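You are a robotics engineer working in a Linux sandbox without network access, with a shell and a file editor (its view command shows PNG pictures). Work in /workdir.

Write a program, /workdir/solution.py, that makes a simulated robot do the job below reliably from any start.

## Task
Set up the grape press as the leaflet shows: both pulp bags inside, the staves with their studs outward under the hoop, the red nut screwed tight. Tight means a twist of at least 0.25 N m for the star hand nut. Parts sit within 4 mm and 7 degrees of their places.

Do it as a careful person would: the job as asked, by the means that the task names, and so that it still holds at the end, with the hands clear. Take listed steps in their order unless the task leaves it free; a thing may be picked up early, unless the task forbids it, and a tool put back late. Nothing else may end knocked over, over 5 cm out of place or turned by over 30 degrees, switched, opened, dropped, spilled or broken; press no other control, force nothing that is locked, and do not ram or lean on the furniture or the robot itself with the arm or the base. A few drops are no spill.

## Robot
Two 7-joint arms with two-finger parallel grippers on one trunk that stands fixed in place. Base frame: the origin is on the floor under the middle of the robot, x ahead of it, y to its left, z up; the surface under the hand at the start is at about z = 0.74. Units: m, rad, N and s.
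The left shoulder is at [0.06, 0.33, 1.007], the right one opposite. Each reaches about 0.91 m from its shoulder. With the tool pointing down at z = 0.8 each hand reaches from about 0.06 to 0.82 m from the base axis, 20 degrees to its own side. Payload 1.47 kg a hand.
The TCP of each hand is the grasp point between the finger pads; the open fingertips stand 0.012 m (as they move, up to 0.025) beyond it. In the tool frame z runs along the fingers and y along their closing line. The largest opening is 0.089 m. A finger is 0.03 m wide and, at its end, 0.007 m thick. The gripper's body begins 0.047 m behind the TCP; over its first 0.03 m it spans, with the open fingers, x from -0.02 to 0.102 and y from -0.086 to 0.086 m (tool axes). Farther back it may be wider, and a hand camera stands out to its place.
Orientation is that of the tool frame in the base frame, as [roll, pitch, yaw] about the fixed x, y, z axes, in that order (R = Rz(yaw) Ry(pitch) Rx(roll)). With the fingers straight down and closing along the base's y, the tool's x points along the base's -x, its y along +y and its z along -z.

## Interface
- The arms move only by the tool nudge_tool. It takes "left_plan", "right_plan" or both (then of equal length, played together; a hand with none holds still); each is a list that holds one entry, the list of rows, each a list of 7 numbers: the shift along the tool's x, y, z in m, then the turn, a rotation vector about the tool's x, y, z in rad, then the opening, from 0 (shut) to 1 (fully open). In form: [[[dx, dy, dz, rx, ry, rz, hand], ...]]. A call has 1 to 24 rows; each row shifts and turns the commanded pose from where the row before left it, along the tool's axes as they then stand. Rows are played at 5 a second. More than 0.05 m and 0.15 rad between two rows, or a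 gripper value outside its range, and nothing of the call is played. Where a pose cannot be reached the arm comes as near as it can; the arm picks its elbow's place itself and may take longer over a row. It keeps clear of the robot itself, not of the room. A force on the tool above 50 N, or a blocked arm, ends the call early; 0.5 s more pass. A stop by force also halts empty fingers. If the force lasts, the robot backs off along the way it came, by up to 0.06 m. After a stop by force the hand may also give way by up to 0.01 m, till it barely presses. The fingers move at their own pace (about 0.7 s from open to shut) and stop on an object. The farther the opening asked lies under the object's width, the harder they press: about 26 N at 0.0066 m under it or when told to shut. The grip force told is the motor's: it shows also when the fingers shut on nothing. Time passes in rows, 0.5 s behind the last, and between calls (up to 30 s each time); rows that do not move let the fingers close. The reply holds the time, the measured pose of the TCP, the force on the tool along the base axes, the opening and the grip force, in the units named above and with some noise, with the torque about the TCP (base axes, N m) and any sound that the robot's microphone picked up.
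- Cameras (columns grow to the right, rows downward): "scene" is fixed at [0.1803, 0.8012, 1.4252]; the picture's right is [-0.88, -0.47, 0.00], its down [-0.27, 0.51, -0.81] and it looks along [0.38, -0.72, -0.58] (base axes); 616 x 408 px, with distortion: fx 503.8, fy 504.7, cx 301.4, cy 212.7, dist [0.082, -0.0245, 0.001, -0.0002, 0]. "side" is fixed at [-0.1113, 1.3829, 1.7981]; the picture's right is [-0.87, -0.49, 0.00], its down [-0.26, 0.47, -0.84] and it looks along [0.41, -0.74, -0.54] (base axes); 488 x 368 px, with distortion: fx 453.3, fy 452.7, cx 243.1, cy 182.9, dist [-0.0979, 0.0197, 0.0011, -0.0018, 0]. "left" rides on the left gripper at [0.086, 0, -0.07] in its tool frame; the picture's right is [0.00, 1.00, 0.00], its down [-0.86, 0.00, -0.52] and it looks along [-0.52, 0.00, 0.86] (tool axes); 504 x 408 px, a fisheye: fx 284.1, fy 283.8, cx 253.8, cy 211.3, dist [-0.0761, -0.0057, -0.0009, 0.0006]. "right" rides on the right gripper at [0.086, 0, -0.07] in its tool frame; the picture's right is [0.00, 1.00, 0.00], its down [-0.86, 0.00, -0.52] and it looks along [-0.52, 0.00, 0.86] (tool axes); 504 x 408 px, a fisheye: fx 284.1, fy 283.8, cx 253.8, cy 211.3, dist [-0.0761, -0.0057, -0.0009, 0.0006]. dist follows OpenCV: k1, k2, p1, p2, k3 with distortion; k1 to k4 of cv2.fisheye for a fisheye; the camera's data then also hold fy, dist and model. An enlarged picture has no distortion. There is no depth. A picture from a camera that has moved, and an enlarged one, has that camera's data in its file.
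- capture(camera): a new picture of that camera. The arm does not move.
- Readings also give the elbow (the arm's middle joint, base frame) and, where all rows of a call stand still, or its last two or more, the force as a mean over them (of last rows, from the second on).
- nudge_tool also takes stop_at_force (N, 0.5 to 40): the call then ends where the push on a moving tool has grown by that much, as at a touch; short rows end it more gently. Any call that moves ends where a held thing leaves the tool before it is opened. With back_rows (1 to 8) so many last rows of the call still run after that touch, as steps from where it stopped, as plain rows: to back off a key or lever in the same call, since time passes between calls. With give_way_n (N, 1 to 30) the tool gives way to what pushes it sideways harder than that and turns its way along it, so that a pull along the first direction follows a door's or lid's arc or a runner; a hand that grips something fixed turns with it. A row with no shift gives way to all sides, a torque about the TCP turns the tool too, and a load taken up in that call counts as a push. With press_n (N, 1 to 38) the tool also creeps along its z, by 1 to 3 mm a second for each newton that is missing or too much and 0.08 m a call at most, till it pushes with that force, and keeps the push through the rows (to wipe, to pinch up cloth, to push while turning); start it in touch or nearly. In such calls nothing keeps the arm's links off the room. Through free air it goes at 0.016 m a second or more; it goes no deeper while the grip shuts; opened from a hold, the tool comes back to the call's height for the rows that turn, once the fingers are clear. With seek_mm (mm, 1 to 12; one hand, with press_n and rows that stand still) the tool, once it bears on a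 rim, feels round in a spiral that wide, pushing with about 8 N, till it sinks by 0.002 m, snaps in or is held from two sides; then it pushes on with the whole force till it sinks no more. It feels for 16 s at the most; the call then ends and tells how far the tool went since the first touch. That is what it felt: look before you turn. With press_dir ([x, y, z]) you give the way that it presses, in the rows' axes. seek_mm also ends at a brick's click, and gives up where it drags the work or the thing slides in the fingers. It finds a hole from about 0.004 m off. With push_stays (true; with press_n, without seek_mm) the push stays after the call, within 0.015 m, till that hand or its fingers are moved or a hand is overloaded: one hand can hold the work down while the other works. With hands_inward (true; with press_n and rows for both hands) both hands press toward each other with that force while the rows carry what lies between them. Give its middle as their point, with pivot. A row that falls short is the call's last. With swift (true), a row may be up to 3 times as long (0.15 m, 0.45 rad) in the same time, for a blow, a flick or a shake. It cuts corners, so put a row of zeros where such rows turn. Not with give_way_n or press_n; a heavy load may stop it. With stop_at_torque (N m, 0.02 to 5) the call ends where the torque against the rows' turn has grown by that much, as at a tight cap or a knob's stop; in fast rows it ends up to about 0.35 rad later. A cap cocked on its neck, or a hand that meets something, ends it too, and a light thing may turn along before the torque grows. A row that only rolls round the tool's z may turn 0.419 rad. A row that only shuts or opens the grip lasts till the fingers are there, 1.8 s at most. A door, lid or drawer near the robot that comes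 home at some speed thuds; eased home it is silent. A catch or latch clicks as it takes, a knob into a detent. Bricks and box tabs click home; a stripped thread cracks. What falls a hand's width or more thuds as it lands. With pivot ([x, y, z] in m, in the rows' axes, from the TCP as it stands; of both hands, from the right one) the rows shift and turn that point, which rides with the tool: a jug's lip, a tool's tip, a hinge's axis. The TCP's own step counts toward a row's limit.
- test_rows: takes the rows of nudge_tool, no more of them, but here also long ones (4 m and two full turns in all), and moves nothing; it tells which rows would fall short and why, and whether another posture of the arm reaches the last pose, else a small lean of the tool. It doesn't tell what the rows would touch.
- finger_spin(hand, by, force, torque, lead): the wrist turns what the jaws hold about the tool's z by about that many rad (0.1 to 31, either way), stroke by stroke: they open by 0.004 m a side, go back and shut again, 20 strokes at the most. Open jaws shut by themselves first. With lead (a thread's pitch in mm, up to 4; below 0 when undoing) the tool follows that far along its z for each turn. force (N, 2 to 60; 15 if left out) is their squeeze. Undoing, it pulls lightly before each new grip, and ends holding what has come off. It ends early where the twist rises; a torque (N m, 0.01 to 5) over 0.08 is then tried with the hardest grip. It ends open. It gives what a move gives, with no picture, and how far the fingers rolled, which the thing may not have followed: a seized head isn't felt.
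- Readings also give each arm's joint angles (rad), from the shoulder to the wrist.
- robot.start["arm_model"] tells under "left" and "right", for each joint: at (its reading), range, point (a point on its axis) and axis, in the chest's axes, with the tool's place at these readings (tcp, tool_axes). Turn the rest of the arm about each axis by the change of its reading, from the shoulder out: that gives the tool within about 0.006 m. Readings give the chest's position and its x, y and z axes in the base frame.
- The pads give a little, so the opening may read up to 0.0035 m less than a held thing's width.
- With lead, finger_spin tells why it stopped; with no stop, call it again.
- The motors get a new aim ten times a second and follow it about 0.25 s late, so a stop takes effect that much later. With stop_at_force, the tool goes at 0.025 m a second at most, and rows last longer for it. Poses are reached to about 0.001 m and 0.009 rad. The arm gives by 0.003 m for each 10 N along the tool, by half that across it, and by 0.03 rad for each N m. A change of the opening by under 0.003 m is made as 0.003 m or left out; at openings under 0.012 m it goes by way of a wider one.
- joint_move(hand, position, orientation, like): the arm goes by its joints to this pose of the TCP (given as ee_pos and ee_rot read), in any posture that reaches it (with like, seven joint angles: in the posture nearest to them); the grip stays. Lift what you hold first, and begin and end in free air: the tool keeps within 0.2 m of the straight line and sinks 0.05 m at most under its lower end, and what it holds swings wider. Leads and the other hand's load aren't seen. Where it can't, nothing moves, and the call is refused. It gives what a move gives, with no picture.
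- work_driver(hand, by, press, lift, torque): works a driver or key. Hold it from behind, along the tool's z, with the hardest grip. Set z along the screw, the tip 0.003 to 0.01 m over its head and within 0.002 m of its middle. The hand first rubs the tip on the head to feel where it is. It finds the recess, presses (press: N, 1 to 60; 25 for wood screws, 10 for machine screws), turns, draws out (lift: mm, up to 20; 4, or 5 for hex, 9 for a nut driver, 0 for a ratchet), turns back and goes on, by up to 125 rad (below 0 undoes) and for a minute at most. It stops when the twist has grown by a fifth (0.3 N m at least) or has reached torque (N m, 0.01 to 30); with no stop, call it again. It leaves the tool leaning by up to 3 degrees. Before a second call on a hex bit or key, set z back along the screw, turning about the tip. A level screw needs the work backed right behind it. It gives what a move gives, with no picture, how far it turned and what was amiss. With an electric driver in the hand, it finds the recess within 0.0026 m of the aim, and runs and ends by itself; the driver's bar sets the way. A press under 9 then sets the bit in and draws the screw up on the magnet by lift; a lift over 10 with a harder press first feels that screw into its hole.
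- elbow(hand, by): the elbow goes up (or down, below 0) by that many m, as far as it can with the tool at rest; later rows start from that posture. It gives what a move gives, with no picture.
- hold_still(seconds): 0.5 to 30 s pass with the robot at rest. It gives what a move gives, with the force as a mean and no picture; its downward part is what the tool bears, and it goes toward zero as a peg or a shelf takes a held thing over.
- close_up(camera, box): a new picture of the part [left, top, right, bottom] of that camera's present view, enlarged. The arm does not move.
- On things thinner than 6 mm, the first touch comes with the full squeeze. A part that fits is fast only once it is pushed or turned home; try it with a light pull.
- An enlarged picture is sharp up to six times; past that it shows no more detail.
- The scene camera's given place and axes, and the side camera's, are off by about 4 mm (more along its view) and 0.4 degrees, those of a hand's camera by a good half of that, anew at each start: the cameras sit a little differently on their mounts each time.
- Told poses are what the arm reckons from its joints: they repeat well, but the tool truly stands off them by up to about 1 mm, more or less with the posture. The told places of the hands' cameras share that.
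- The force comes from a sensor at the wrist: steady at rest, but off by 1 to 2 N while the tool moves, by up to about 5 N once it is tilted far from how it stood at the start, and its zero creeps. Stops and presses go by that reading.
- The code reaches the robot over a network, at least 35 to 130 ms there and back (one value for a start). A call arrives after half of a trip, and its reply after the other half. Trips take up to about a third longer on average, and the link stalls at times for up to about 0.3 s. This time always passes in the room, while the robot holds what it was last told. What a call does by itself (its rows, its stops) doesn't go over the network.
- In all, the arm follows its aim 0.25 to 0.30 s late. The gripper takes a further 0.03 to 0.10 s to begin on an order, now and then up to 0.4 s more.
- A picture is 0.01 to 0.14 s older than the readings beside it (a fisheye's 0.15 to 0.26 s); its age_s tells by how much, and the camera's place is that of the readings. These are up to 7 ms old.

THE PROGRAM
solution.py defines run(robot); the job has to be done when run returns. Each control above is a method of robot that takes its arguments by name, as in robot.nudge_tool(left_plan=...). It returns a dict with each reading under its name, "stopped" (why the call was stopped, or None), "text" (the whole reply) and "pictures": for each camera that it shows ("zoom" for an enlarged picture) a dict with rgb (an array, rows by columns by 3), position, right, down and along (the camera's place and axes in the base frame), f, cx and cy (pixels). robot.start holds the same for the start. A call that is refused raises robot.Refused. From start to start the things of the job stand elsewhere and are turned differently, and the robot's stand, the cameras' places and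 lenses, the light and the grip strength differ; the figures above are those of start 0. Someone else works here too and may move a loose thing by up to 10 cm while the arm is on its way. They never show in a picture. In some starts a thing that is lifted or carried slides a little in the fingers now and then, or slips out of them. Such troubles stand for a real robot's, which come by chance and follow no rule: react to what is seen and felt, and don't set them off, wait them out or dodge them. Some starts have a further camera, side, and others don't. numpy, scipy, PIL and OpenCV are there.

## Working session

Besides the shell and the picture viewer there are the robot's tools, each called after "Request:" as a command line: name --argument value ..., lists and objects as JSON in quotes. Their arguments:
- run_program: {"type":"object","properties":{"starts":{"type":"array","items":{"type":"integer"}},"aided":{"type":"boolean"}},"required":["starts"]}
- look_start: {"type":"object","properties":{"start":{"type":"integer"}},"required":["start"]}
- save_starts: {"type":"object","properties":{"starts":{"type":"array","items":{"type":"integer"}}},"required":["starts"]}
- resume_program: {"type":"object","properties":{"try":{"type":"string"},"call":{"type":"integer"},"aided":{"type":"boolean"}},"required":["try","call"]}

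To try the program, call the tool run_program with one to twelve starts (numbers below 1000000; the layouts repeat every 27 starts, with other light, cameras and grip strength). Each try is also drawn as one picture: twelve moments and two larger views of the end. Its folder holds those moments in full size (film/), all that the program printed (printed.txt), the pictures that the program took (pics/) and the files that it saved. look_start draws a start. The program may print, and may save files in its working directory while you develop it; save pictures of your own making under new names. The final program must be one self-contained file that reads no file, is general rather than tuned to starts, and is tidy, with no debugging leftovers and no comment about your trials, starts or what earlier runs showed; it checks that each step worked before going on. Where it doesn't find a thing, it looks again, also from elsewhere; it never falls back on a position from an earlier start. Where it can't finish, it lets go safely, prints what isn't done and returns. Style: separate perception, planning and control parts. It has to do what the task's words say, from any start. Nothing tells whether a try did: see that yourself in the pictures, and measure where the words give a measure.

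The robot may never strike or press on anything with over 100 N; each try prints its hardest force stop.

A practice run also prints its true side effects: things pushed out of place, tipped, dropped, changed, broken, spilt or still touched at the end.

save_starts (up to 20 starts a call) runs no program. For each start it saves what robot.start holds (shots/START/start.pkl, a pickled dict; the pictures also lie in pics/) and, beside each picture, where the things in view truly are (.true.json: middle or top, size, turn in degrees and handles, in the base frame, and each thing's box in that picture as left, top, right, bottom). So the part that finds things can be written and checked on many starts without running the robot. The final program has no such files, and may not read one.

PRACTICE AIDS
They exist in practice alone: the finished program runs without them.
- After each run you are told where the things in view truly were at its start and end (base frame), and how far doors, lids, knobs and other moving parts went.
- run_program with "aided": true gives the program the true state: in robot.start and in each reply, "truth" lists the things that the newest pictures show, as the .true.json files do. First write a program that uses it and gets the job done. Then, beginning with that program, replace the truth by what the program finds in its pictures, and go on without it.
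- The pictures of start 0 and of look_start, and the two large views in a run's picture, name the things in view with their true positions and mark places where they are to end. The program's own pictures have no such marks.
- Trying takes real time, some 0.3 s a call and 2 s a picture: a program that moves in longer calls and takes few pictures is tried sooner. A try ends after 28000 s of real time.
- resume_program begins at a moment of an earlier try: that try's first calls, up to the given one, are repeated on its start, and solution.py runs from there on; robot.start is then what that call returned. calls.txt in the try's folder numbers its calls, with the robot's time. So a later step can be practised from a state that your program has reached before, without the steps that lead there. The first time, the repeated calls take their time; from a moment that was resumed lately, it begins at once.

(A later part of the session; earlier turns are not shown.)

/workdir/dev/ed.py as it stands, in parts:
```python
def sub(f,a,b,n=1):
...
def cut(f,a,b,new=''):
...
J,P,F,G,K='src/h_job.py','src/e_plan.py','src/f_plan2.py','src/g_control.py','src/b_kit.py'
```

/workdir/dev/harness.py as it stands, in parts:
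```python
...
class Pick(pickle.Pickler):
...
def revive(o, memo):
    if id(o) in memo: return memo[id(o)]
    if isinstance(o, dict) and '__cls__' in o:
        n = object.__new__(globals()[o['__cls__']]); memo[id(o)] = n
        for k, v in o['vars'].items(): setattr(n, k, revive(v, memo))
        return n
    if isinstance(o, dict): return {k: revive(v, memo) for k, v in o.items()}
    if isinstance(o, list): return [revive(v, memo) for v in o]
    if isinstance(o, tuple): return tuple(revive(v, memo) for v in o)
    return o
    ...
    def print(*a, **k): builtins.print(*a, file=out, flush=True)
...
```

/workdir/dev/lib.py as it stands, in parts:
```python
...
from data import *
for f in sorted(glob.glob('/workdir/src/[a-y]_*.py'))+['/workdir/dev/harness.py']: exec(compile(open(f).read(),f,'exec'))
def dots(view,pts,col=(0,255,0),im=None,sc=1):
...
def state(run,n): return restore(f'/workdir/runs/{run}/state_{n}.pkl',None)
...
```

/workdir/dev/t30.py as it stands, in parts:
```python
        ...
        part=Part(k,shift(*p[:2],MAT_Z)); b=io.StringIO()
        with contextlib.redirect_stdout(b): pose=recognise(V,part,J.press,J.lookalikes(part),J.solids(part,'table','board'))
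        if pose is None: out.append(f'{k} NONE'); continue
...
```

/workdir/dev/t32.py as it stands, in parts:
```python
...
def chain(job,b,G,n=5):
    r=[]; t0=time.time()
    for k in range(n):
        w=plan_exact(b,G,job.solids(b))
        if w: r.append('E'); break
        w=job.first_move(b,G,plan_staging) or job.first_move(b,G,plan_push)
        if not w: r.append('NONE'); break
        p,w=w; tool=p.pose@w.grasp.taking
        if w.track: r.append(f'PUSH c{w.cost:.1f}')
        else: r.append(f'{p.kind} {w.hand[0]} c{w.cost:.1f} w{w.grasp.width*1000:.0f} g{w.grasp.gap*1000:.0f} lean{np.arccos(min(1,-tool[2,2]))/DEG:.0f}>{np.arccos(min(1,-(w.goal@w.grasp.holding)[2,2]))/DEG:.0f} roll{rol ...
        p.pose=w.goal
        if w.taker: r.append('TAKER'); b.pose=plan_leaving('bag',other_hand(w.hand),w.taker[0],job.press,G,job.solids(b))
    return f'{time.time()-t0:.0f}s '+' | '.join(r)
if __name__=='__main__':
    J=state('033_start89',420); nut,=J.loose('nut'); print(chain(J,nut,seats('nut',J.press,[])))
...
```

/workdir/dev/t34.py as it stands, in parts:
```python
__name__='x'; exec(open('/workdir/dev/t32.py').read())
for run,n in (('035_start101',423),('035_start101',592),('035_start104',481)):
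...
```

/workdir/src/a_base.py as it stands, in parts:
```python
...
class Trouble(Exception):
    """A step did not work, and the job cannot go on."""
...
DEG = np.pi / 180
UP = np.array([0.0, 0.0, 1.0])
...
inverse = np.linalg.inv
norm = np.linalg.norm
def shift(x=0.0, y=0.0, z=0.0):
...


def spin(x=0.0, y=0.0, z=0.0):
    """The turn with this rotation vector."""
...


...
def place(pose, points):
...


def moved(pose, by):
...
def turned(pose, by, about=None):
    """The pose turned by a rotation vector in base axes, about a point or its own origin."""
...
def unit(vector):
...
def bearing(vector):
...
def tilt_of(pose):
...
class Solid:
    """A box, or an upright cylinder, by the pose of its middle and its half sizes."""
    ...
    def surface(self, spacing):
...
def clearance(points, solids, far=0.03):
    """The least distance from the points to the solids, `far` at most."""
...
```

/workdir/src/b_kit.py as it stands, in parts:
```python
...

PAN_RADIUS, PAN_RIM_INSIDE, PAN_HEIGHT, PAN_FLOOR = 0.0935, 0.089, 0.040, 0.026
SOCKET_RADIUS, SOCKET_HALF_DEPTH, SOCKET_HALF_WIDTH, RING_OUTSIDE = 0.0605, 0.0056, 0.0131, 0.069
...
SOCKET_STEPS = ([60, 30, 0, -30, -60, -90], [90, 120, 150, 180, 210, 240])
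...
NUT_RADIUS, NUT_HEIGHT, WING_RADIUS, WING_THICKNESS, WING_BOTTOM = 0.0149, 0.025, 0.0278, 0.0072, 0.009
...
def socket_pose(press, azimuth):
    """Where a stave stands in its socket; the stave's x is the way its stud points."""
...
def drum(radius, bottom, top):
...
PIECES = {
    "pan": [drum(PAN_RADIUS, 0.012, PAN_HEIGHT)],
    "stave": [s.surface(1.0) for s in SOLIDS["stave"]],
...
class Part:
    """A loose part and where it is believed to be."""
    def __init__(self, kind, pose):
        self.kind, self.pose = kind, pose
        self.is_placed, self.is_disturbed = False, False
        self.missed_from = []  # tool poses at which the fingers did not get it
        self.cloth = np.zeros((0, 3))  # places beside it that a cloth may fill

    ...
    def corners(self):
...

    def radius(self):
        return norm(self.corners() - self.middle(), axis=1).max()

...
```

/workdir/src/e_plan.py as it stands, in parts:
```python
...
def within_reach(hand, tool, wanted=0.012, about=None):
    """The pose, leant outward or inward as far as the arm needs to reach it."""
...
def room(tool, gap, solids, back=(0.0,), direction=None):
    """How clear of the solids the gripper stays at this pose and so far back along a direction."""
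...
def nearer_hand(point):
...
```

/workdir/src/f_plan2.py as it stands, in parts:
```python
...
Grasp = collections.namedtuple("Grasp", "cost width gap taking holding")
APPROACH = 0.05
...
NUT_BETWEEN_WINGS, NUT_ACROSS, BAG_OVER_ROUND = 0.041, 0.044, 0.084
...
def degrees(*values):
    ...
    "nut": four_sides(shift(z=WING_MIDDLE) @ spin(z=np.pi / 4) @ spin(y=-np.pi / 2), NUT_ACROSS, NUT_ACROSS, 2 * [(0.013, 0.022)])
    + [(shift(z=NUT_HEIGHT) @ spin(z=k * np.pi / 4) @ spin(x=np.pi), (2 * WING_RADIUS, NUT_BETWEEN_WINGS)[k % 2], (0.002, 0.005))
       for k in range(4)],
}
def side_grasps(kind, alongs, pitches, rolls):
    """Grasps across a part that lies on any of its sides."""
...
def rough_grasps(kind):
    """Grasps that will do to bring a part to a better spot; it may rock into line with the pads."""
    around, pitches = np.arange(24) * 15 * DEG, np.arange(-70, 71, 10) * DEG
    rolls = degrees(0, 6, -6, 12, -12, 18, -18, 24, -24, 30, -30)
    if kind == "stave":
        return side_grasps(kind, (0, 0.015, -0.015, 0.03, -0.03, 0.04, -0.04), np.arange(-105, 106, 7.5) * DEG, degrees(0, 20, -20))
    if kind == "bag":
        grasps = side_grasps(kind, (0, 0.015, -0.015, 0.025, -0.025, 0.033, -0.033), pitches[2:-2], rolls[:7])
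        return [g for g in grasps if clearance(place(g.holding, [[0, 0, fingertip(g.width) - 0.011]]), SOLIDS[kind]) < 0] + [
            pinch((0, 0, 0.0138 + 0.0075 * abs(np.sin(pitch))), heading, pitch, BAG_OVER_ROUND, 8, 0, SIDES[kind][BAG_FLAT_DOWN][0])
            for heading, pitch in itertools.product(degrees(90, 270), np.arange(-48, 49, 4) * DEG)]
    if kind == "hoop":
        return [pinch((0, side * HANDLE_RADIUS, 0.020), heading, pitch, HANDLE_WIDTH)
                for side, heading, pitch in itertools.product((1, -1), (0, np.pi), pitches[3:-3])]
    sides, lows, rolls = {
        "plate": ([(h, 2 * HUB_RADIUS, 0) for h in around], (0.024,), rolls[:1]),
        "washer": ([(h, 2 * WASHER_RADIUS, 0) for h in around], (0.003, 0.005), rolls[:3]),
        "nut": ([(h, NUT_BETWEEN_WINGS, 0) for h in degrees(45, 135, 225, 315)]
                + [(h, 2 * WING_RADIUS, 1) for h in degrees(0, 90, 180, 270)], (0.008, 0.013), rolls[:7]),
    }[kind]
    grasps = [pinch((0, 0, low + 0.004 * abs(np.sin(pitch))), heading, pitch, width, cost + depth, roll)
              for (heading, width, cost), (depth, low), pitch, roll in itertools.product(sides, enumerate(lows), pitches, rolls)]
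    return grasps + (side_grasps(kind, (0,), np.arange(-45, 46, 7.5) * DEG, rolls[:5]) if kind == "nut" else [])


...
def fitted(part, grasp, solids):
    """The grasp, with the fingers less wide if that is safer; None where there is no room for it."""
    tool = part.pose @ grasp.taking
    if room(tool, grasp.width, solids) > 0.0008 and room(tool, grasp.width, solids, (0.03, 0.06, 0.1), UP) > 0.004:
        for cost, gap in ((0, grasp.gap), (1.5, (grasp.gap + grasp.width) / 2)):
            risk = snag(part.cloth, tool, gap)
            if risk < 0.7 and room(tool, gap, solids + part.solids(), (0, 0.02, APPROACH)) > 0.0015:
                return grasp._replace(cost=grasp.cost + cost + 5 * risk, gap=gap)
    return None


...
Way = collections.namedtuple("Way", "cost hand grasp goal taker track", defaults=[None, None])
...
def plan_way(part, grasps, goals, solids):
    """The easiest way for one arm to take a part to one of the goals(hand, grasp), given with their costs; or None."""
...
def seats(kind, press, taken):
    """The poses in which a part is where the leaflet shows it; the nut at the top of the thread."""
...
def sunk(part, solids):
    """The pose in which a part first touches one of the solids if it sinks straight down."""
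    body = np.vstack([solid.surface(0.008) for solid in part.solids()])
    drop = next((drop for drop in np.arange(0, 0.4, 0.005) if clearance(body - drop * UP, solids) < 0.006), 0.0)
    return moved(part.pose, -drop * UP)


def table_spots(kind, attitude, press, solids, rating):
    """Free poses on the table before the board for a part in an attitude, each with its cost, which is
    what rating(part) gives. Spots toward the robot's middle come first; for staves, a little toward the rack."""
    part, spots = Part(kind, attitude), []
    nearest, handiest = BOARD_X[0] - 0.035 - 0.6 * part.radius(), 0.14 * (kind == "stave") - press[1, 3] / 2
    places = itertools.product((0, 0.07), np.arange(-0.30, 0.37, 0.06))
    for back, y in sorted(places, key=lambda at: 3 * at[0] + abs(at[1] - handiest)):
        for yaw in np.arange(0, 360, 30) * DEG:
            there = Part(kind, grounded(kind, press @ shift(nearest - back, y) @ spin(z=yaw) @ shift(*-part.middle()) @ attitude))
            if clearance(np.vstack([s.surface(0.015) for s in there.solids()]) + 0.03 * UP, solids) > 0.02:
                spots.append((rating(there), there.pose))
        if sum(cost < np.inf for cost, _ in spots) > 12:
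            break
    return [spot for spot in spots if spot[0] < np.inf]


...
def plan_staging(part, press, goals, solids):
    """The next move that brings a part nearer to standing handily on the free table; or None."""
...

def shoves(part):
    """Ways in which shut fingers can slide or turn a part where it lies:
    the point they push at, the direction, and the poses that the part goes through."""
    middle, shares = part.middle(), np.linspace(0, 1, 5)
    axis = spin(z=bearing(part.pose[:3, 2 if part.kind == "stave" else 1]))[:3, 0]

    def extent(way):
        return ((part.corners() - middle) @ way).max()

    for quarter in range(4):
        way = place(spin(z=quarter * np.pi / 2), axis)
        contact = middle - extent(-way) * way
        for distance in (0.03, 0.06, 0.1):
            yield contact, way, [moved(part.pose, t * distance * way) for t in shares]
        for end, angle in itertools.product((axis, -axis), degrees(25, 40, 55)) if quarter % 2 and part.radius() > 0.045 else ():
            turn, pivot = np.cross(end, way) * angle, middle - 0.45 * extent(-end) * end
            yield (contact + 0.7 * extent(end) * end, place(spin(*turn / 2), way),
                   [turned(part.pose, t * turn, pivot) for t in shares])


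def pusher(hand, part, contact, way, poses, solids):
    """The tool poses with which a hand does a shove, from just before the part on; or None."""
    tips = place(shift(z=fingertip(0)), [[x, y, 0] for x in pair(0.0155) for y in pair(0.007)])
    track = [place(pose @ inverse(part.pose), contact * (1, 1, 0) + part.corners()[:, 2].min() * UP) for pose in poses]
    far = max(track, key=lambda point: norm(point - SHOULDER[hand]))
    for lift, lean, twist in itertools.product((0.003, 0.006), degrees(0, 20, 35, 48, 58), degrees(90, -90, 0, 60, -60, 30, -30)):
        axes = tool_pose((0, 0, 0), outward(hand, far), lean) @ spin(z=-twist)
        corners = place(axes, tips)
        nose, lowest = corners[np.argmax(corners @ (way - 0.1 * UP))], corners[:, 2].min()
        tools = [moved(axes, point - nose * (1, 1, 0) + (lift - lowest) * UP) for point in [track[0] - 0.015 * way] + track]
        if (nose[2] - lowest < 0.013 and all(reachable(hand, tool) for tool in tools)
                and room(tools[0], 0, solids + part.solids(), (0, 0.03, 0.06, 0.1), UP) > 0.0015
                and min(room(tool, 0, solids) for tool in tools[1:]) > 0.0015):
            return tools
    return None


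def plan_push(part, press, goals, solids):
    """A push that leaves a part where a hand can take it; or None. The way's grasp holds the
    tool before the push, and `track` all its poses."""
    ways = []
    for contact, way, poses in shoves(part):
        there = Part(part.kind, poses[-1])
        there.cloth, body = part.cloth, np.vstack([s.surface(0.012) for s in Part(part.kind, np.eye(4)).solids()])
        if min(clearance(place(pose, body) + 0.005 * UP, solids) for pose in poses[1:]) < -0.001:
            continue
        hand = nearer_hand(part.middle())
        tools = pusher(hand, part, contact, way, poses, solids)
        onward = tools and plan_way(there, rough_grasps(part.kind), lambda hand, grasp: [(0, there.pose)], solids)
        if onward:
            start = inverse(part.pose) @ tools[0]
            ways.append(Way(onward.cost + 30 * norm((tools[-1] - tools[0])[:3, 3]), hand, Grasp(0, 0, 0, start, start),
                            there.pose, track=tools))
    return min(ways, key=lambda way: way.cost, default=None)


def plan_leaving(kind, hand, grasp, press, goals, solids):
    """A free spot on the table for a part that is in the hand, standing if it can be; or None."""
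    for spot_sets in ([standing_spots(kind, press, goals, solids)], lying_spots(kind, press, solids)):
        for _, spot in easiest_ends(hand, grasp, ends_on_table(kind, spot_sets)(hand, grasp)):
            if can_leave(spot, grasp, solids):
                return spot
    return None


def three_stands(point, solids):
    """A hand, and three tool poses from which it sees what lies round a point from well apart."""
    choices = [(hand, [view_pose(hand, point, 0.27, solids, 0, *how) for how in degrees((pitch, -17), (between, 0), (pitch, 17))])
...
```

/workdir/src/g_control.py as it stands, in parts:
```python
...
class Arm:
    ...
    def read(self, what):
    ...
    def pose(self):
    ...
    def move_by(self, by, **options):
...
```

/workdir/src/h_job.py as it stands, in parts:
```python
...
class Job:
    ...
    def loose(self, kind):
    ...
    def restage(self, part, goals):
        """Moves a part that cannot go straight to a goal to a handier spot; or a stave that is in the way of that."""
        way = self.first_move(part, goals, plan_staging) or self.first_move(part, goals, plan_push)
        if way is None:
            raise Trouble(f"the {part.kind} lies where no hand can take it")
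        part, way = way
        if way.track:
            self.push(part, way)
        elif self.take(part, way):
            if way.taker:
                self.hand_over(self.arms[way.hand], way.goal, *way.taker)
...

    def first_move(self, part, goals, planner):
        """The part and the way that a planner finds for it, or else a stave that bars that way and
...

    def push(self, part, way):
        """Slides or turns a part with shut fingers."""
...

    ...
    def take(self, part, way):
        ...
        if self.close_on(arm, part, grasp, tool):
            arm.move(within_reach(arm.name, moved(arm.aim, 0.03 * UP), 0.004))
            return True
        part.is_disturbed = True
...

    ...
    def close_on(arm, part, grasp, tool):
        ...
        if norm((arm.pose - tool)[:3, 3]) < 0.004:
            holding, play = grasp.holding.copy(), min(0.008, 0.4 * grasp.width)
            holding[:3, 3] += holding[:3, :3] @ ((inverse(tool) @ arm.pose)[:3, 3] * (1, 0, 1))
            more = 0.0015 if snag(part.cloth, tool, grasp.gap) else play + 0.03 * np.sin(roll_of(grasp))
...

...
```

View /workdir/v/a.png

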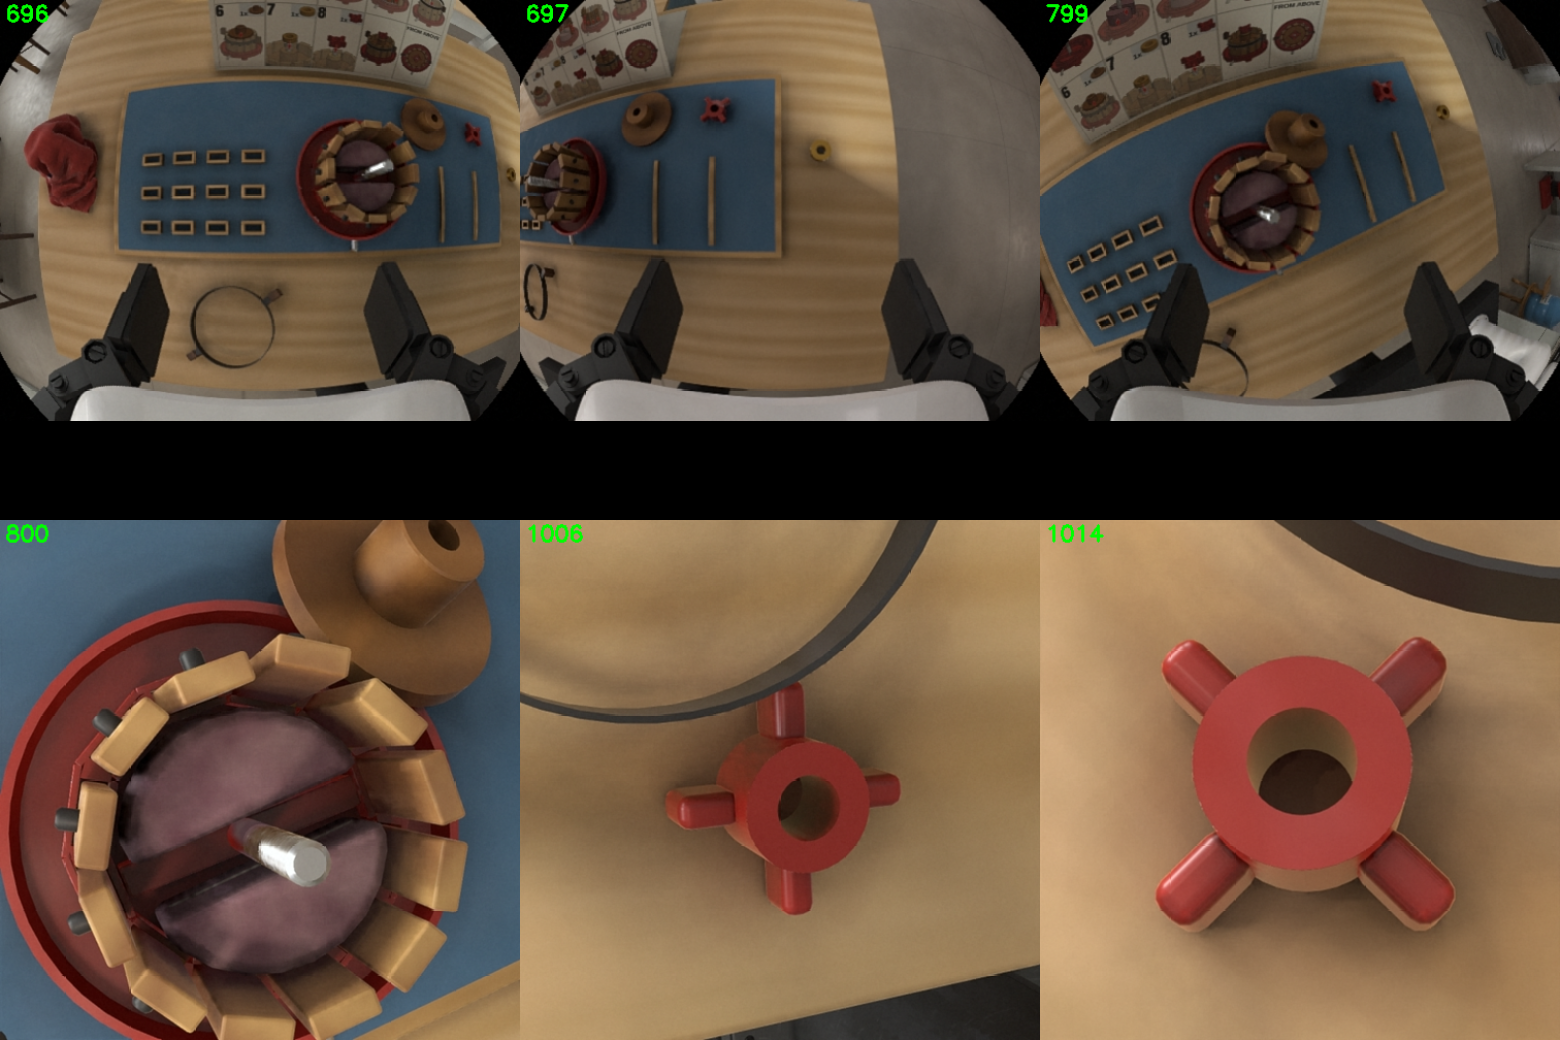

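```bash
cd /workdir && for r in 101 104; do grep -v "boxes\|stud \|elbow\|checkpoint\|settle\|twins\|elsewhere\|again" runs/035_start$r/dbg.txt | sed -n '/DROP nut/,$p' | cut -c1-112 | sed 's/np.float64//g;s/recognise/rec/' | head -44; echo; done
```

```text
DROP nut [ 0.708 -0.26   0.938]
[2381s #898] SETBACK dropped nut
   rec nut [ 0.7154 -0.3101  0.7773] yaw 53.3 tilt 179.5 mis 0.19
[2387s #903] take nut right cost 7.4 w 0.041 0.062 roll 0 lean [37, 42] to [ 0.479 -0.004  0.765] 100
   grip nut 0.03 27.5 [-0.7  2.1  7.6]
   missed [ 0.8 -0.3  4.9] [0.5 1.8 1.3]
   rec nut [ 0.7138 -0.3106  0.7769] yaw 53.5 tilt 179.9 mis 0.16
[2409s #914] take nut right cost 7.9 w 0.041 0.062 roll 0 lean [38, 43] to [0.478 0.031 0.765] 100
   grip nut 0.03 27.4 [1.5 1.3 9.6]
   missed [0.7 1.  5.4] [ 2.4 -0.1  1.1]
   rec nut [ 0.7158 -0.3128  0.7768] yaw 53.3 tilt 179.9 mis 0.18
[2437s #926] take nut right cost 7.9 w 0.041 0.062 roll 0 lean [38, 42] to [ 0.479 -0.004  0.765] 100
   grip nut 0.03 26.8 [-2.9 -0.5  7.5]
   missed [ 0.5 -1.1  4.9] [-1.9  1.  -0.4]
   rec nut [ 0.7165 -0.311   0.777 ] yaw 53.1 tilt 179.7 mis 0.21
[2463s #938] take nut right cost 8.1 w 0.041 0.062 roll 0 lean [38, 42] to [ 0.479 -0.004  0.765] 100
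   grip nut 0.03 27.2 [ 0.6 -0.7  9.9]
   missed [0.7 0.4 5. ] [ 2.5 -0.1  1.2]
   rec nut [ 0.7186 -0.3137  0.7775] yaw 53.2 tilt 179.9 mis 0.19
[2491s #951] take nut right cost 11.5 w 0.041 0.062 roll 0 lean [37, 42] to [ 0.479 -0.004  0.765] 100
   grip nut 0.03 27.9 [-1.6  2.7  9.1]
   missed [1.3 0.9 4.6] [0.4 1.7 1.1]
   rec nut [ 0.7176 -0.3131  0.7773] yaw 53.1 tilt 179.9 mis 0.16
[2513s #962] take nut right cost 11.8 w 0.041 0.062 roll 12 lean [39, 43] to [0.478 0.031 0.765] 100
   grip nut 0.0311 27.6 [-4.  -0.9  7.6]
   missed [1.8 0.4 4.2] [-1.9  0.3 -0.5]
   rec nut [ 0.7185 -0.3118  0.7772] yaw 48.6 tilt 179.9 mis 0.16
[2542s #975] take nut right cost 10.5 w 0.041 0.062 roll 12 lean [46, 35] to [ 0.49  -0.01   0.765] 100
   rec nut [ 0.7867 -0.3617  0.7771] yaw 48.7 tilt 179.5 mis 0.16
[2557s #982] take nut right cost 7.5 w 0.041 0.062 roll 0 lean [38, 42] to [ 0.479 -0.004  0.765] 100
   grip nut 0.03 27.8 [0.2 1.1 8.1]
   missed [1.6 0.3 5. ] [0.3 1.7 1.1]
   rec nut [ 0.7862 -0.3614  0.7766] yaw 48.8 tilt 179.5 mis 0.15
[2579s #993] take nut right cost 9.5 w 0.041 0.062 roll 6 lean [38, 42] to [ 0.479 -0.004  0.765] 100
   grip nut 0.0303 27.8 [-2.4 -0.6  6.7]
   missed [ 1.5 -1.   3.8] [-1.9  1.2 -0.1]
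   rec nut [ 0.789  -0.3605  0.7774] yaw 51.5 tilt 179.7 mis 0.15
[2605s #1005] take nut right cost 9.6 w 0.041 0.062 roll 6 lean [38, 43] to [0.478 0.031 0.765] 100
   missed [-4.8 17.1 20.5] [-2.   1.1 -0.1]
   rec nut [ 0.7891 -0.3603  0.7768] yaw 51.5 tilt 179.5 mis 0.15
[2629s #1016] take nut right cost 11.4 w 0.041 0.062 roll 0 lean [37, 42] to [ 0.479 -0.004  0.765] 100
   grip nut 0.03 27.2 [-0.6  1.9  7.8]
   missed [1.5 0.5 5.1] [-0.2  1.7  1.2]
   rec nut [ 0.7884 -0.3598  0.7768] yaw 51.4 tilt 179.8 mis 0.15

DROP nut [ 0.562 -0.124  0.933]
[4827s #1454] SETBACK dropped nut
   rec nut [ 0.6819 -0.1509  0.752 ] yaw -5.9 tilt 0.0 mis 0.23
[4833s #1459] take nut right cost 1.6 w 0.041 0.062 roll 0 lean [10, 10] to [0.48  0.047 0.74 ] 0
   grip nut 0.0452 22.9 [ 0.6 -0.2 -0.4]
[4859s #1467] put down [ 0.0015 -0.0002  0.0003] [ 0.9 -0.3 -0.8]
   rec nut [0.4805 0.0493 0.7387] yaw 1.1 tilt 0.0 mis 0.63
[4877s #1476] take nut right cost 0.0 w 0.041 0.062 roll 0 lean [0, 0] to [ 0.653 -0.012  0.91 ] 0
   grip nut 0.0452 23.2 [ 0.4 -0.2 -0.4]
DROP nut [ 0.618 -0.001  0.93 ]
[4893s #1484] SETBACK dropped nut
   rec nut [ 0.6516 -0.0342  0.9559] yaw 84.9 tilt 142.7 mis 2.55
   rec nut [ 0.6382 -0.0302  0.8948] yaw 20.7 tilt 52.8 mis 2.43
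   rec nut [ 0.6513 -0.0258  0.8735] yaw 107.9 tilt 8.5 mis 2.93
   rec nut [0.492  0.1557 0.7384] yaw 50.0 tilt 0.0 mis 0.56
[4940s #1519] take nut right cost 0.1 w 0.041 0.062 roll 0 lean [0, 0] to [ 0.653 -0.012  0.91 ] 0
   grip nut 0.0408 23.2 [ 0.7 -0.2 -0.5]
DROP nut [ 0.652 -0.013  0.932]
[4958s #1528] SETBACK dropped nut
   rec nut [0.681  0.027  0.8514] yaw 143.2 tilt 106.0 mis 2.92
   rec nut [ 0.6655 -0.0062  0.9204] yaw 114.4 tilt 154.9 mis 3.16
   rec nut [ 0.6631 -0.0027  0.9268] yaw 165.0 tilt 140.3 mis 2.84
   rec nut [ 0.6591 -0.0076  0.8772] yaw 31.6 tilt 53.0 mis 3.05
   rec nut [0.4787 0.0986 0.7641] yaw 5.4 tilt 177.5 mis 0.53
[5017s #1565] take nut left cost 7.3 w 0.041 0.062 roll 0 lean [28, 50] to [ 0.48  -0.     0.765] 100
   RESYNC [-2.8  2.9 -5.2] [-0.002  0.003  0.008] [ 0.461  0.478 -0.145  2.007  0.637  0.96   0.749]
   grip nut 0.03 23.1 [-0.6  0.  10.5]
   missed [ 2.  -1.6  5.9] [ 0.7  1.4 -0.6]
   RESYNC [ 2.8 -2.4  5.1] [ 0.004 -0.004 -0.004] [ 0.431  0.429 -0.175  1.974  0.588  1.058  0.773]
   rec nut [0.4827 0.0974 0.7644] yaw 5.3 tilt 178.7 mis 0.59
[5046s #1577] take nut left cost 7.8 w 0.041 0.062 roll 0 lean [31, 50] to [ 0.48  -0.     0.765] 100
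   grip nut 0.03 23.2 [1.6 0.8 7.5]
   missed [ 1.3 -2.   5.3] [ 0.7  1.5 -0.5]
   rec nut [0.4848 0.0938 0.7642] yaw 5.9 tilt 177.9 mis 0.54
[5091s #1591] take nut right cost 8.6 w 0.041 0.062 roll 0 lean [39, 42] to [ 0.48  -0.     0.765] 100
   grip nut 0.03 22.8 [-0.3 -1.1  5.2]
   missed [0.4 0.7 2.3] [ 0.3 -1.2  0.6]
   rec nut [0.4839 0.0922 0.7643] yaw 6.3 tilt 177.9 mis 0.57
[5116s #1603] take nut left cost 8.0 w 0.041 0.062 roll 0 lean [35, 43] to [0.48  0.035 0.765] 100
   grip nut 0.03 22.9 [-0.1  2.1  8.6]
   missed [ 1.1 -1.5  4.6] [ 0.8  1.3 -0.4]
   rec nut [0.4879 0.0921 0.7642] yaw 6.3 tilt 178.4 mis 0.56
[5159s #1617] take nut right cost 8.8 w 0.041 0.062 roll 0 lean [37, 42] to [ 0.48  -0.     0.765] 100
   grip nut 0.03 22.9 [ 0.5 -1.6  5. ]
```

```bash
cd /workdir && sed -n '/^class Solid/,/^def clearance/p' src/a_base.py; cat dev/ed.py; cat build.sh mk.sh; grep -n "class Trouble" -B2 -A8 src/a_base.py
```

```text
class Solid:
    """A box, or an upright cylinder, by the pose of its middle and its half sizes."""

    def __init__(self, pose, half, is_round=False):
        self.pose, self.half, self.is_round = pose, np.array(half, float), is_round

    def at(self, pose):
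        return type(self)(pose @ self.pose, self.half, self.is_round)

    def distance(self, points):
        local = np.abs((points - self.pose[:3, 3]) @ self.pose[:3, :3])
        if self.is_round:
            beyond = np.stack([np.hypot(local[..., 0], local[..., 1]), local[..., 2]], -1) - self.half[1:]
        else:
            beyond = local - self.half
        return norm(np.maximum(beyond, 0), axis=-1) + np.minimum(beyond.max(-1), 0)

    def surface(self, spacing):
        grid = np.meshgrid(*[np.linspace(-h, h, int(2 * h / spacing) + 2) for h in self.half])
        points = np.stack(grid, -1).reshape(-1, 3)
        points = points[(np.abs(points) > self.half - 1e-9).any(1)]
        if self.is_round:
            flat = points[:, :2]
            points[:, :2] = unit(flat) * np.abs(flat).max(1, keepdims=True)
        return place(self.pose, points)


def box(x, y, z):
    """The box that spans these three ranges."""
    low, high = np.sort(np.array([x, y, z], float)).T
    return Solid(shift(*(low + high) / 2), (high - low) / 2)


def cylinder(radius, bottom, top):
    return Solid(shift(z=(bottom + top) / 2), (radius, radius, (top - bottom) / 2), True)


def clearance(points, solids, far=0.03):
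def sub(f,a,b,n=1):
    s=open(f).read(); assert s.count(a)>=1,(f,a); open(f,'w').write(s.replace(a,b) if n==0 else s.replace(a,b,n))
def cut(f,a,b,new=''):
    s=open(f).read(); i=s.index(a); j=s.index(b,i) if b else len(s); open(f,'w').write(s[:i]+new+s[j:])
J,P,F,G,K='src/h_job.py','src/e_plan.py','src/f_plan2.py','src/g_control.py','src/b_kit.py'
#!/bin/bash
# usage: build.sh main.py [final]
cd /workdir
cat src/[a-y]_*.py "$1" > solution.py
if [ "$2" = final ]; then sed -i '/# dbg$/d' solution.py; fi
python3 -m py_compile solution.py && python3 -m pyflakes solution.py 2>/dev/null
#!/bin/bash
cd /workdir; cat dev/harness.py "$1" > /tmp/main.py; ./build.sh /tmp/main.py
17-
18-
19:class Trouble(Exception):
20-    """A step did not work, and the job cannot go on."""
21-
22-
23-class Setback(Trouble):
24-    """A step did not work this time, and may be begun anew."""
25-
26-
27-# ======================================================================================
```

```bash
cd /workdir && python3 - <<'E'
exec(open('dev/ed.py').read())
A,S2,SB,S3='src/a_base.py','src/d_see2a.py','src/d_see2b.py','src/d_see3.py'
sub(A,'''    def distance(self, points):''','''    def shrunk(self, by):
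        return Solid(self.pose, np.maximum(self.half - by, 0.0005), self.is_round)

    def distance(self, points):''')
# kit
sub(K,'PAN_RADIUS, PAN_RIM_INSIDE, PAN_HEIGHT, PAN_FLOOR = 0.0935, 0.089, 0.040, 0.026','PAN_RADIUS, PAN_RIM_INSIDE, PAN_HEIGHT, PAN_FLOOR, PAN_UNDERSIDE = 0.0935, 0.089, 0.040, 0.026, 0.012')
sub(K,'drum(PAN_RADIUS, 0.012, PAN_HEIGHT)','drum(PAN_RADIUS, PAN_UNDERSIDE, PAN_HEIGHT)')
sub(K,'''        self.is_placed, self.is_disturbed = False, False''','''        self.is_placed, self.is_disturbed, self.is_put_off = False, False, False''')
sub(K,'''    def radius(self):''','''    def surface(self, spacing):
        return np.vstack([solid.surface(spacing) for solid in self.solids()])

    def radius(self):''')
sub(F,'''    body = np.vstack([solid.surface(0.008) for solid in part.solids()])''','''    body = part.surface(0.008)''')
sub(F,'''np.vstack([s.surface(0.015) for s in there.solids()])''','''there.surface(0.015)''')
# nut upside down
sub(F,'''    + [(shift(z=NUT_HEIGHT) @ spin(z=k * np.pi / 4) @ spin(x=np.pi), (2 * WING_RADIUS, NUT_BETWEEN_WINGS)[k % 2], (0.002, 0.005))
       for k in range(4)],''','''    + [(shift(z=NUT_HEIGHT) @ spin(z=k * np.pi / 4) @ spin(x=np.pi), width, lows)
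       for k, (width, lows) in enumerate(2 * [(2 * WING_RADIUS, (0.002, 0.005)), (NUT_BETWEEN_WINGS, (0.0075, 0.0105))])],''')
sub(J,'''            holding, play = grasp.holding.copy(), min(0.008, 0.4 * grasp.width)
''','''            is_upturned_nut = part.kind == "nut" and part.pose[2, 2] < 0.5  # the pads may pass its wings
            holding, play = grasp.holding.copy(), 0.015 if is_upturned_nut else min(0.008, 0.4 * grasp.width)
''')
# staves: end grasps, narrow gap
sub(F,'''        return side_grasps(kind, (0, 0.015, -0.015, 0.03, -0.03, 0.04, -0.04), np.arange(-105, 106, 7.5) * DEG, degrees(0, 20, -20))''',
'''        alongs = (0, 0.015, -0.015, 0.03, -0.03, 0.04, -0.04, 0.049, -0.049)
        return side_grasps(kind, alongs, np.arange(-105, 106, 7.5) * DEG, degrees(0, 20, -20))''')
sub(F,'''        for cost, gap in ((0, grasp.gap), (1.5, (grasp.gap + grasp.width) / 2)):''',
'''        for cost, gap in [(0, grasp.gap), (1.5, (grasp.gap + grasp.width) / 2)] + (part.kind == "stave") * [(4, grasp.width + 0.005)]:''')
# pushes
cut(F,'def shoves(part):','def pusher(','''def shoves(part):
    """Ways in which shut fingers can slide or turn a part where it lies, each as a series of longer and longer
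    ones: the point they push at, the direction, and the poses that the part goes through."""
    middle, shares = part.middle(), np.linspace(0, 1, 5)
    axis = spin(z=bearing(part.pose[:3, 2 if part.kind == "stave" else 1]))[:3, 0]

    def extent(way):
        return ((part.corners() - middle) @ way).max()

    for quarter in range(4):
        way = place(spin(z=quarter * np.pi / 2), axis)
        contact = middle - extent(-way) * way
        yield [(contact, way, [moved(part.pose, t * distance * way) for t in shares]) for distance in (0.03, 0.06, 0.09, 0.12, 0.15)]
        for end in (axis, -axis) if quarter % 2 and part.radius() > 0.045 else ():
            pivot = middle - 0.45 * extent(-end) * end
            yield [(contact + 0.7 * extent(end) * end, place(spin(*turn / 2), way), [turned(part.pose, t * turn, pivot) for t in shares])
                   for turn in np.outer(degrees(25, 40, 55), np.cross(end, way))]


''')
cut(F,'def plan_push(','def plan_leaving(','''def plan_push(part, press, goals, solids):
    """A push that leaves a part where a hand can take it; or None. The way's grasp holds the
    tool before the push, and `track` all its poses."""
    ways, hand, body = [], nearer_hand(part.middle()), Part(part.kind, np.eye(4)).surface(0.012)
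    for series in shoves(part):
        for contact, way, poses in series:
            before, *after = [clearance(place(pose, body) + 0.005 * UP, solids) for pose in poses]
            tools = min(after) > min(before, 0) - 0.001 and pusher(hand, part, contact, way, poses, solids)
            if not tools:
                break
            there = Part(part.kind, poses[-1])
            there.cloth, start = part.cloth, inverse(part.pose) @ tools[0]
            onward = plan_way(there, rough_grasps(part.kind), lambda hand, grasp: [(0, there.pose)], solids)
            if onward:
                ways.append(Way(onward.cost + 30 * norm((tools[-1] - tools[0])[:3, 3]), hand, Grasp(0, 0, 0, start, start),
                                there.pose, track=tools))
                if onward.cost < 4:
                    break
    return min(ways, key=lambda way: way.cost, default=None)


def way_from_under_pan(part, press):
    """How a part must be drawn aside before it can be lifted, in case it has slid under the pan's rim."""
    body = place(inverse(press), part.surface(0.004))
    under = body[body[:, 2] < PAN_UNDERSIDE - 0.004] * (1, 1, 0)
    deepest = min(under, key=norm, default=UP)
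    return max(PAN_RADIUS + 0.001 - norm(deepest), 0) * press[:3, :3] @ unit(deepest)


''')
sub(J,'''            arm.move(within_reach(arm.name, moved(arm.aim, 0.03 * UP), 0.004))
            return True''','''            aside = way_from_under_pan(part, self.press)
            if norm(aside) > 0.002:
                arm.move_by(aside, stop_at_force=5)
            arm.move(within_reach(arm.name, moved(arm.aim, 0.03 * UP), 0.004))
            return True''')
# restage with leeway
sub(J,'''        way = self.first_move(part, goals, plan_staging) or self.first_move(part, goals, plan_push)
        if way is None:
            raise Trouble(f"the {part.kind} lies where no hand can take it")
        part, way = way
''','''        part, way = self.next_move(part, goals)
''')
cut(J,'    def first_move(','    def push(','''    def next_move(self, part, goals):
        """The part to move, and how, so that a part gets handier. Where there is no room at all,
        the fingers may brush past things."""
        for planner, leeway in ((plan_staging, 0), (plan_push, 0), (plan_staging, 0.002), (plan_staging, 0.004), (plan_push, 0.003)):
            move = self.first_move(part, goals, planner, leeway)
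            if move is not None:
                return move
        raise Trouble(f"the {part.kind} lies where no hand can take it")

    def first_move(self, part, goals, planner, leeway):
        """The part and the way that a planner finds for it, or else a stave that bars that way and
        how to set it aside; or None."""
        @functools.cache
        def way_without(count):
            solids = [s.shrunk(leeway * (s.half.max() < 0.1)) for s in self.solids(part, *near[:count])]
            return planner(part, self.press, goals, solids)

        near = sorted((s for s in self.loose("stave") if s is not part), key=lambda s: clearance(s.corners(), part.solids(), 1))
        if way_without(0) is not None:
            return part, way_without(0)
        counts = [min(count, len(near)) for count in (1, 2, 4, 7)]
        for count in counts if way_without(counts[-1]) is not None else ():
            way = way_without(count)
            if way is not None:
                tools = way.track or [part.pose @ way.grasp.taking]
                for stave in sorted(near[:count], key=lambda s: min(room(t, way.grasp.gap, s.solids(), (0, APPROACH)) for t in tools)):
                    aside = plan_staging(stave, self.press, [], self.solids(stave))
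                    if aside is not None:
                        return stave, aside
        return None

''')
sub('dev/t32.py','''        w=job.first_move(b,G,plan_staging) or job.first_move(b,G,plan_push)
        if not w: r.append('NONE'); break''','''        try: w=job.next_move(b,G)
        except Trouble: r.append('NONE'); break''')
sub('dev/harness.py','''        for k, v in o['vars'].items()''','''        if o['__cls__'] == 'Part': n.is_put_off = False
        for k, v in o['vars'].items()''')
E
cat > dev/t35.py <<'E'
__name__='x'; exec(open('/workdir/dev/t32.py').read())
from multiprocessing import Pool
def one(a):
    run,n,kind=a; J=state(run,n)
    if kind=='stave':
        s=next(s for s in J.loose('stave') if tilt_of(s.pose)>0.5); G=[socket_pose(J.press,[a for st in SOCKET_STEPS for a in st if a not in J.filled][0])]
    else: s=J.loose(kind)[0]; G=seats(kind,J.press,[])
    u=way_from_under_pan(s,J.press).round(3)
    return f'{run} {n} {kind} {u} '+chain(J,s,G)
with Pool(2) as p:
    for r in p.imap(one,[('035_start101',423,'stave'),('035_start101',592,'stave'),('032_start104',136,'washer'),('033_start89',420,'nut'),('035_start101',1056,'nut')]): print(r)
E
time python3 dev/t35.py
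```

```text
Traceback (most recent call last):
  File "/workdir/dev/t35.py", line 11, in <module>
    for r in p.imap(one,[('035_start101',423,'stave'),('035_start101',592,'stave'),('032_start104',136,'washer'),('033_start89',420,'nut'),('035_start101',1056,'nut')]): print(r)
             ~~~~~~^^^^^^^^^^^^^^^^^^^^^^^^^^^^^^^^^^^^^^^^^^^^^^^^^^^^^^^^^^^^^^^^^^^^^^^^^^^^^^^^^^^^^^^^^^^^^^^^^^^^^^^^^^^^^^^^^^^^^^^^^^^^^^^^^^^^^^^^^^^^^^^^^^^^^
_pickle.PicklingError: Can't pickle <function one at 0x7fbee2b272e0>: import of module 'x' failed

real	0m1.166s
user	0m0.811s
sys	0m0.152s
```

```bash
cd /workdir && python3 - <<'E'
exec(open('dev/ed.py').read())
cut('dev/t32.py',"if __name__","")
sub('dev/t35.py',"__name__='x'; ","")
E
time python3 dev/t35.py
```

```text
035_start101 423 stave [0.    0.011 0.   ] 119s stave l c4.0 w25 g44 lean9>8 roll0 tilt90 | stave l c8.6 w25 g44 lean45>45 roll0 tilt0 | E
035_start101 592 stave [0. 0. 0.] 386s PUSH c10.1 | stave l c12.3 w25 g44 lean42>45 roll20 tilt0 | E
032_start104 136 washer [0. 0. 0.] 245s NONE
033_start89 420 nut [-0.001  0.002  0.   ] 27s nut r c2.8 w56 g79 lean16>14 roll6 tilt178 | nut r c7.6 w41 g62 lean37>42 roll0 tilt100 | nut l c7.9 w44 g66 lean33>47 roll0 tilt20 | nut r c0.5 w41 g62 lean20>0 roll0 tilt0 | E
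035_start101 1056 nut [0. 0. 0.] 11s nut r c13.5 w41 g62 lean46>35 roll12 tilt100 | nut l c8.5 w44 g66 lean32>47 roll0 tilt20 | nut l c0.3 w41 g62 lean10>10 roll0 tilt0 | E
real	6m37.320s
user	12m48.127s
sys	0m0.236s
```

```bash
cd /workdir && cat > dev/t36.py <<'E'
exec(open('/workdir/dev/t32.py').read())
import cProfile,pstats
J=state('035_start101',592); s=next(s for s in J.loose('stave') if tilt_of(s.pose)>0.5); G=[socket_pose(J.press,150)]
rough_grasps('stave'); print(len(rough_grasps('stave')))
cProfile.run('plan_staging(s,J.press,G,J.solids(s))','/tmp/p.prof'); pstats.Stats('/tmp/p.prof').sort_stats('cumtime').print_stats(22)
E
python3 dev/t36.py | cut -c1-130 | sed 's#/workdir/src/##' | grep -v "^$" | head -32; sed -n '/^def unit/,/^class Solid/p' src/a_base.py | grep -v '^$' | head -90
```

```text
15660
Thu Dec 31 13:40:00 2026    /tmp/p.prof
         17836001 function calls (17833209 primitive calls) in 26.477 seconds
   Ordered by: cumulative time
   List reduced from 196 to 22 due to restriction <22>
   ncalls  tottime  percall  cumtime  percall filename:lineno(function)
        1    0.000    0.000   26.477   26.477 {built-in method builtins.exec}
        1    0.000    0.000   26.477   26.477 <string>:1(<module>)
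        1    0.000    0.000   26.477   26.477 f_plan2.py:364(plan_staging)
        3    0.101    0.034   25.423    8.474 f_plan2.py:168(plan_way)
     2984    0.174    0.000   15.691    0.005 a_base.py:155(clearance)
     2672    0.017    0.000   15.689    0.006 e_plan.py:91(room)
5816/3024    0.012    0.000   15.551    0.005 {built-in method builtins.min}
     5464    0.045    0.000   15.542    0.003 e_plan.py:95(<genexpr>)
     2600    0.019    0.000   15.534    0.006 f_plan2.py:138(fitted)
   283685    4.020    0.000   14.784    0.000 a_base.py:127(distance)
        1    0.003    0.003   13.048   13.048 f_plan2.py:322(plan_lying)
        1    0.003    0.003   11.359   11.359 f_plan2.py:327(plan_clearing)
   755915    9.915    0.000    9.915    0.000 {method 'reduce' of 'numpy.ufunc' objects}
    87936    0.296    0.000    8.630    0.000 f_plan2.py:115(strain)
     4404    0.112    0.000    7.657    0.002 f_plan2.py:162(easiest_ends)
   103729    0.470    0.000    7.514    0.000 a_base.py:105(lean_and_heading)
   290188    0.116    0.000    6.968    0.000 {method 'max' of 'numpy.ndarray' objects}
    94921    0.117    0.000    6.962    0.000 e_plan.py:30(twist_of)
   103729    0.487    0.000    5.794    0.000 a_base.py:86(swing)
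    56314    0.065    0.000    4.418    0.000 e_plan.py:35(reachable)
def unit(vector):
    return vector / (norm(vector, axis=-1, keepdims=True) + 1e-12)
def wrap(angle, period=2 * np.pi):
    return (angle + period / 2) % period - period / 2
def bearing(vector):
    return np.arctan2(vector[1], vector[0])
def swing(a, b):
    """The rotation vector of the least turn that takes direction a to direction b."""
    axis = np.cross(a, b)
    return unit(axis) * np.arctan2(norm(axis), a @ b)
def tilt_of(pose):
    return np.arccos(np.clip(pose[2, 2], -1, 1))
def levelled(pose):
    return turned(pose, swing(pose[:3, 2], UP))
def tool_pose(position, heading, pitch=0.0):
    """Fingers down, the camera on the side of `heading`, the fingers leaning toward it by `pitch`."""
    return shift(*position) @ spin(z=heading) @ FINGERS_DOWN @ spin(y=pitch)
def lean_and_heading(tool):
    lean = swing(-UP, tool[:3, 2])
    return lean, bearing((spin(*-lean) @ tool)[:3, 0])
def circle(radius, z, count=48):
    angles = np.linspace(0, 2 * np.pi, count, endpoint=False)
    return np.stack([radius * np.cos(angles), radius * np.sin(angles), np.full(count, z)], 1)
class Solid:
```

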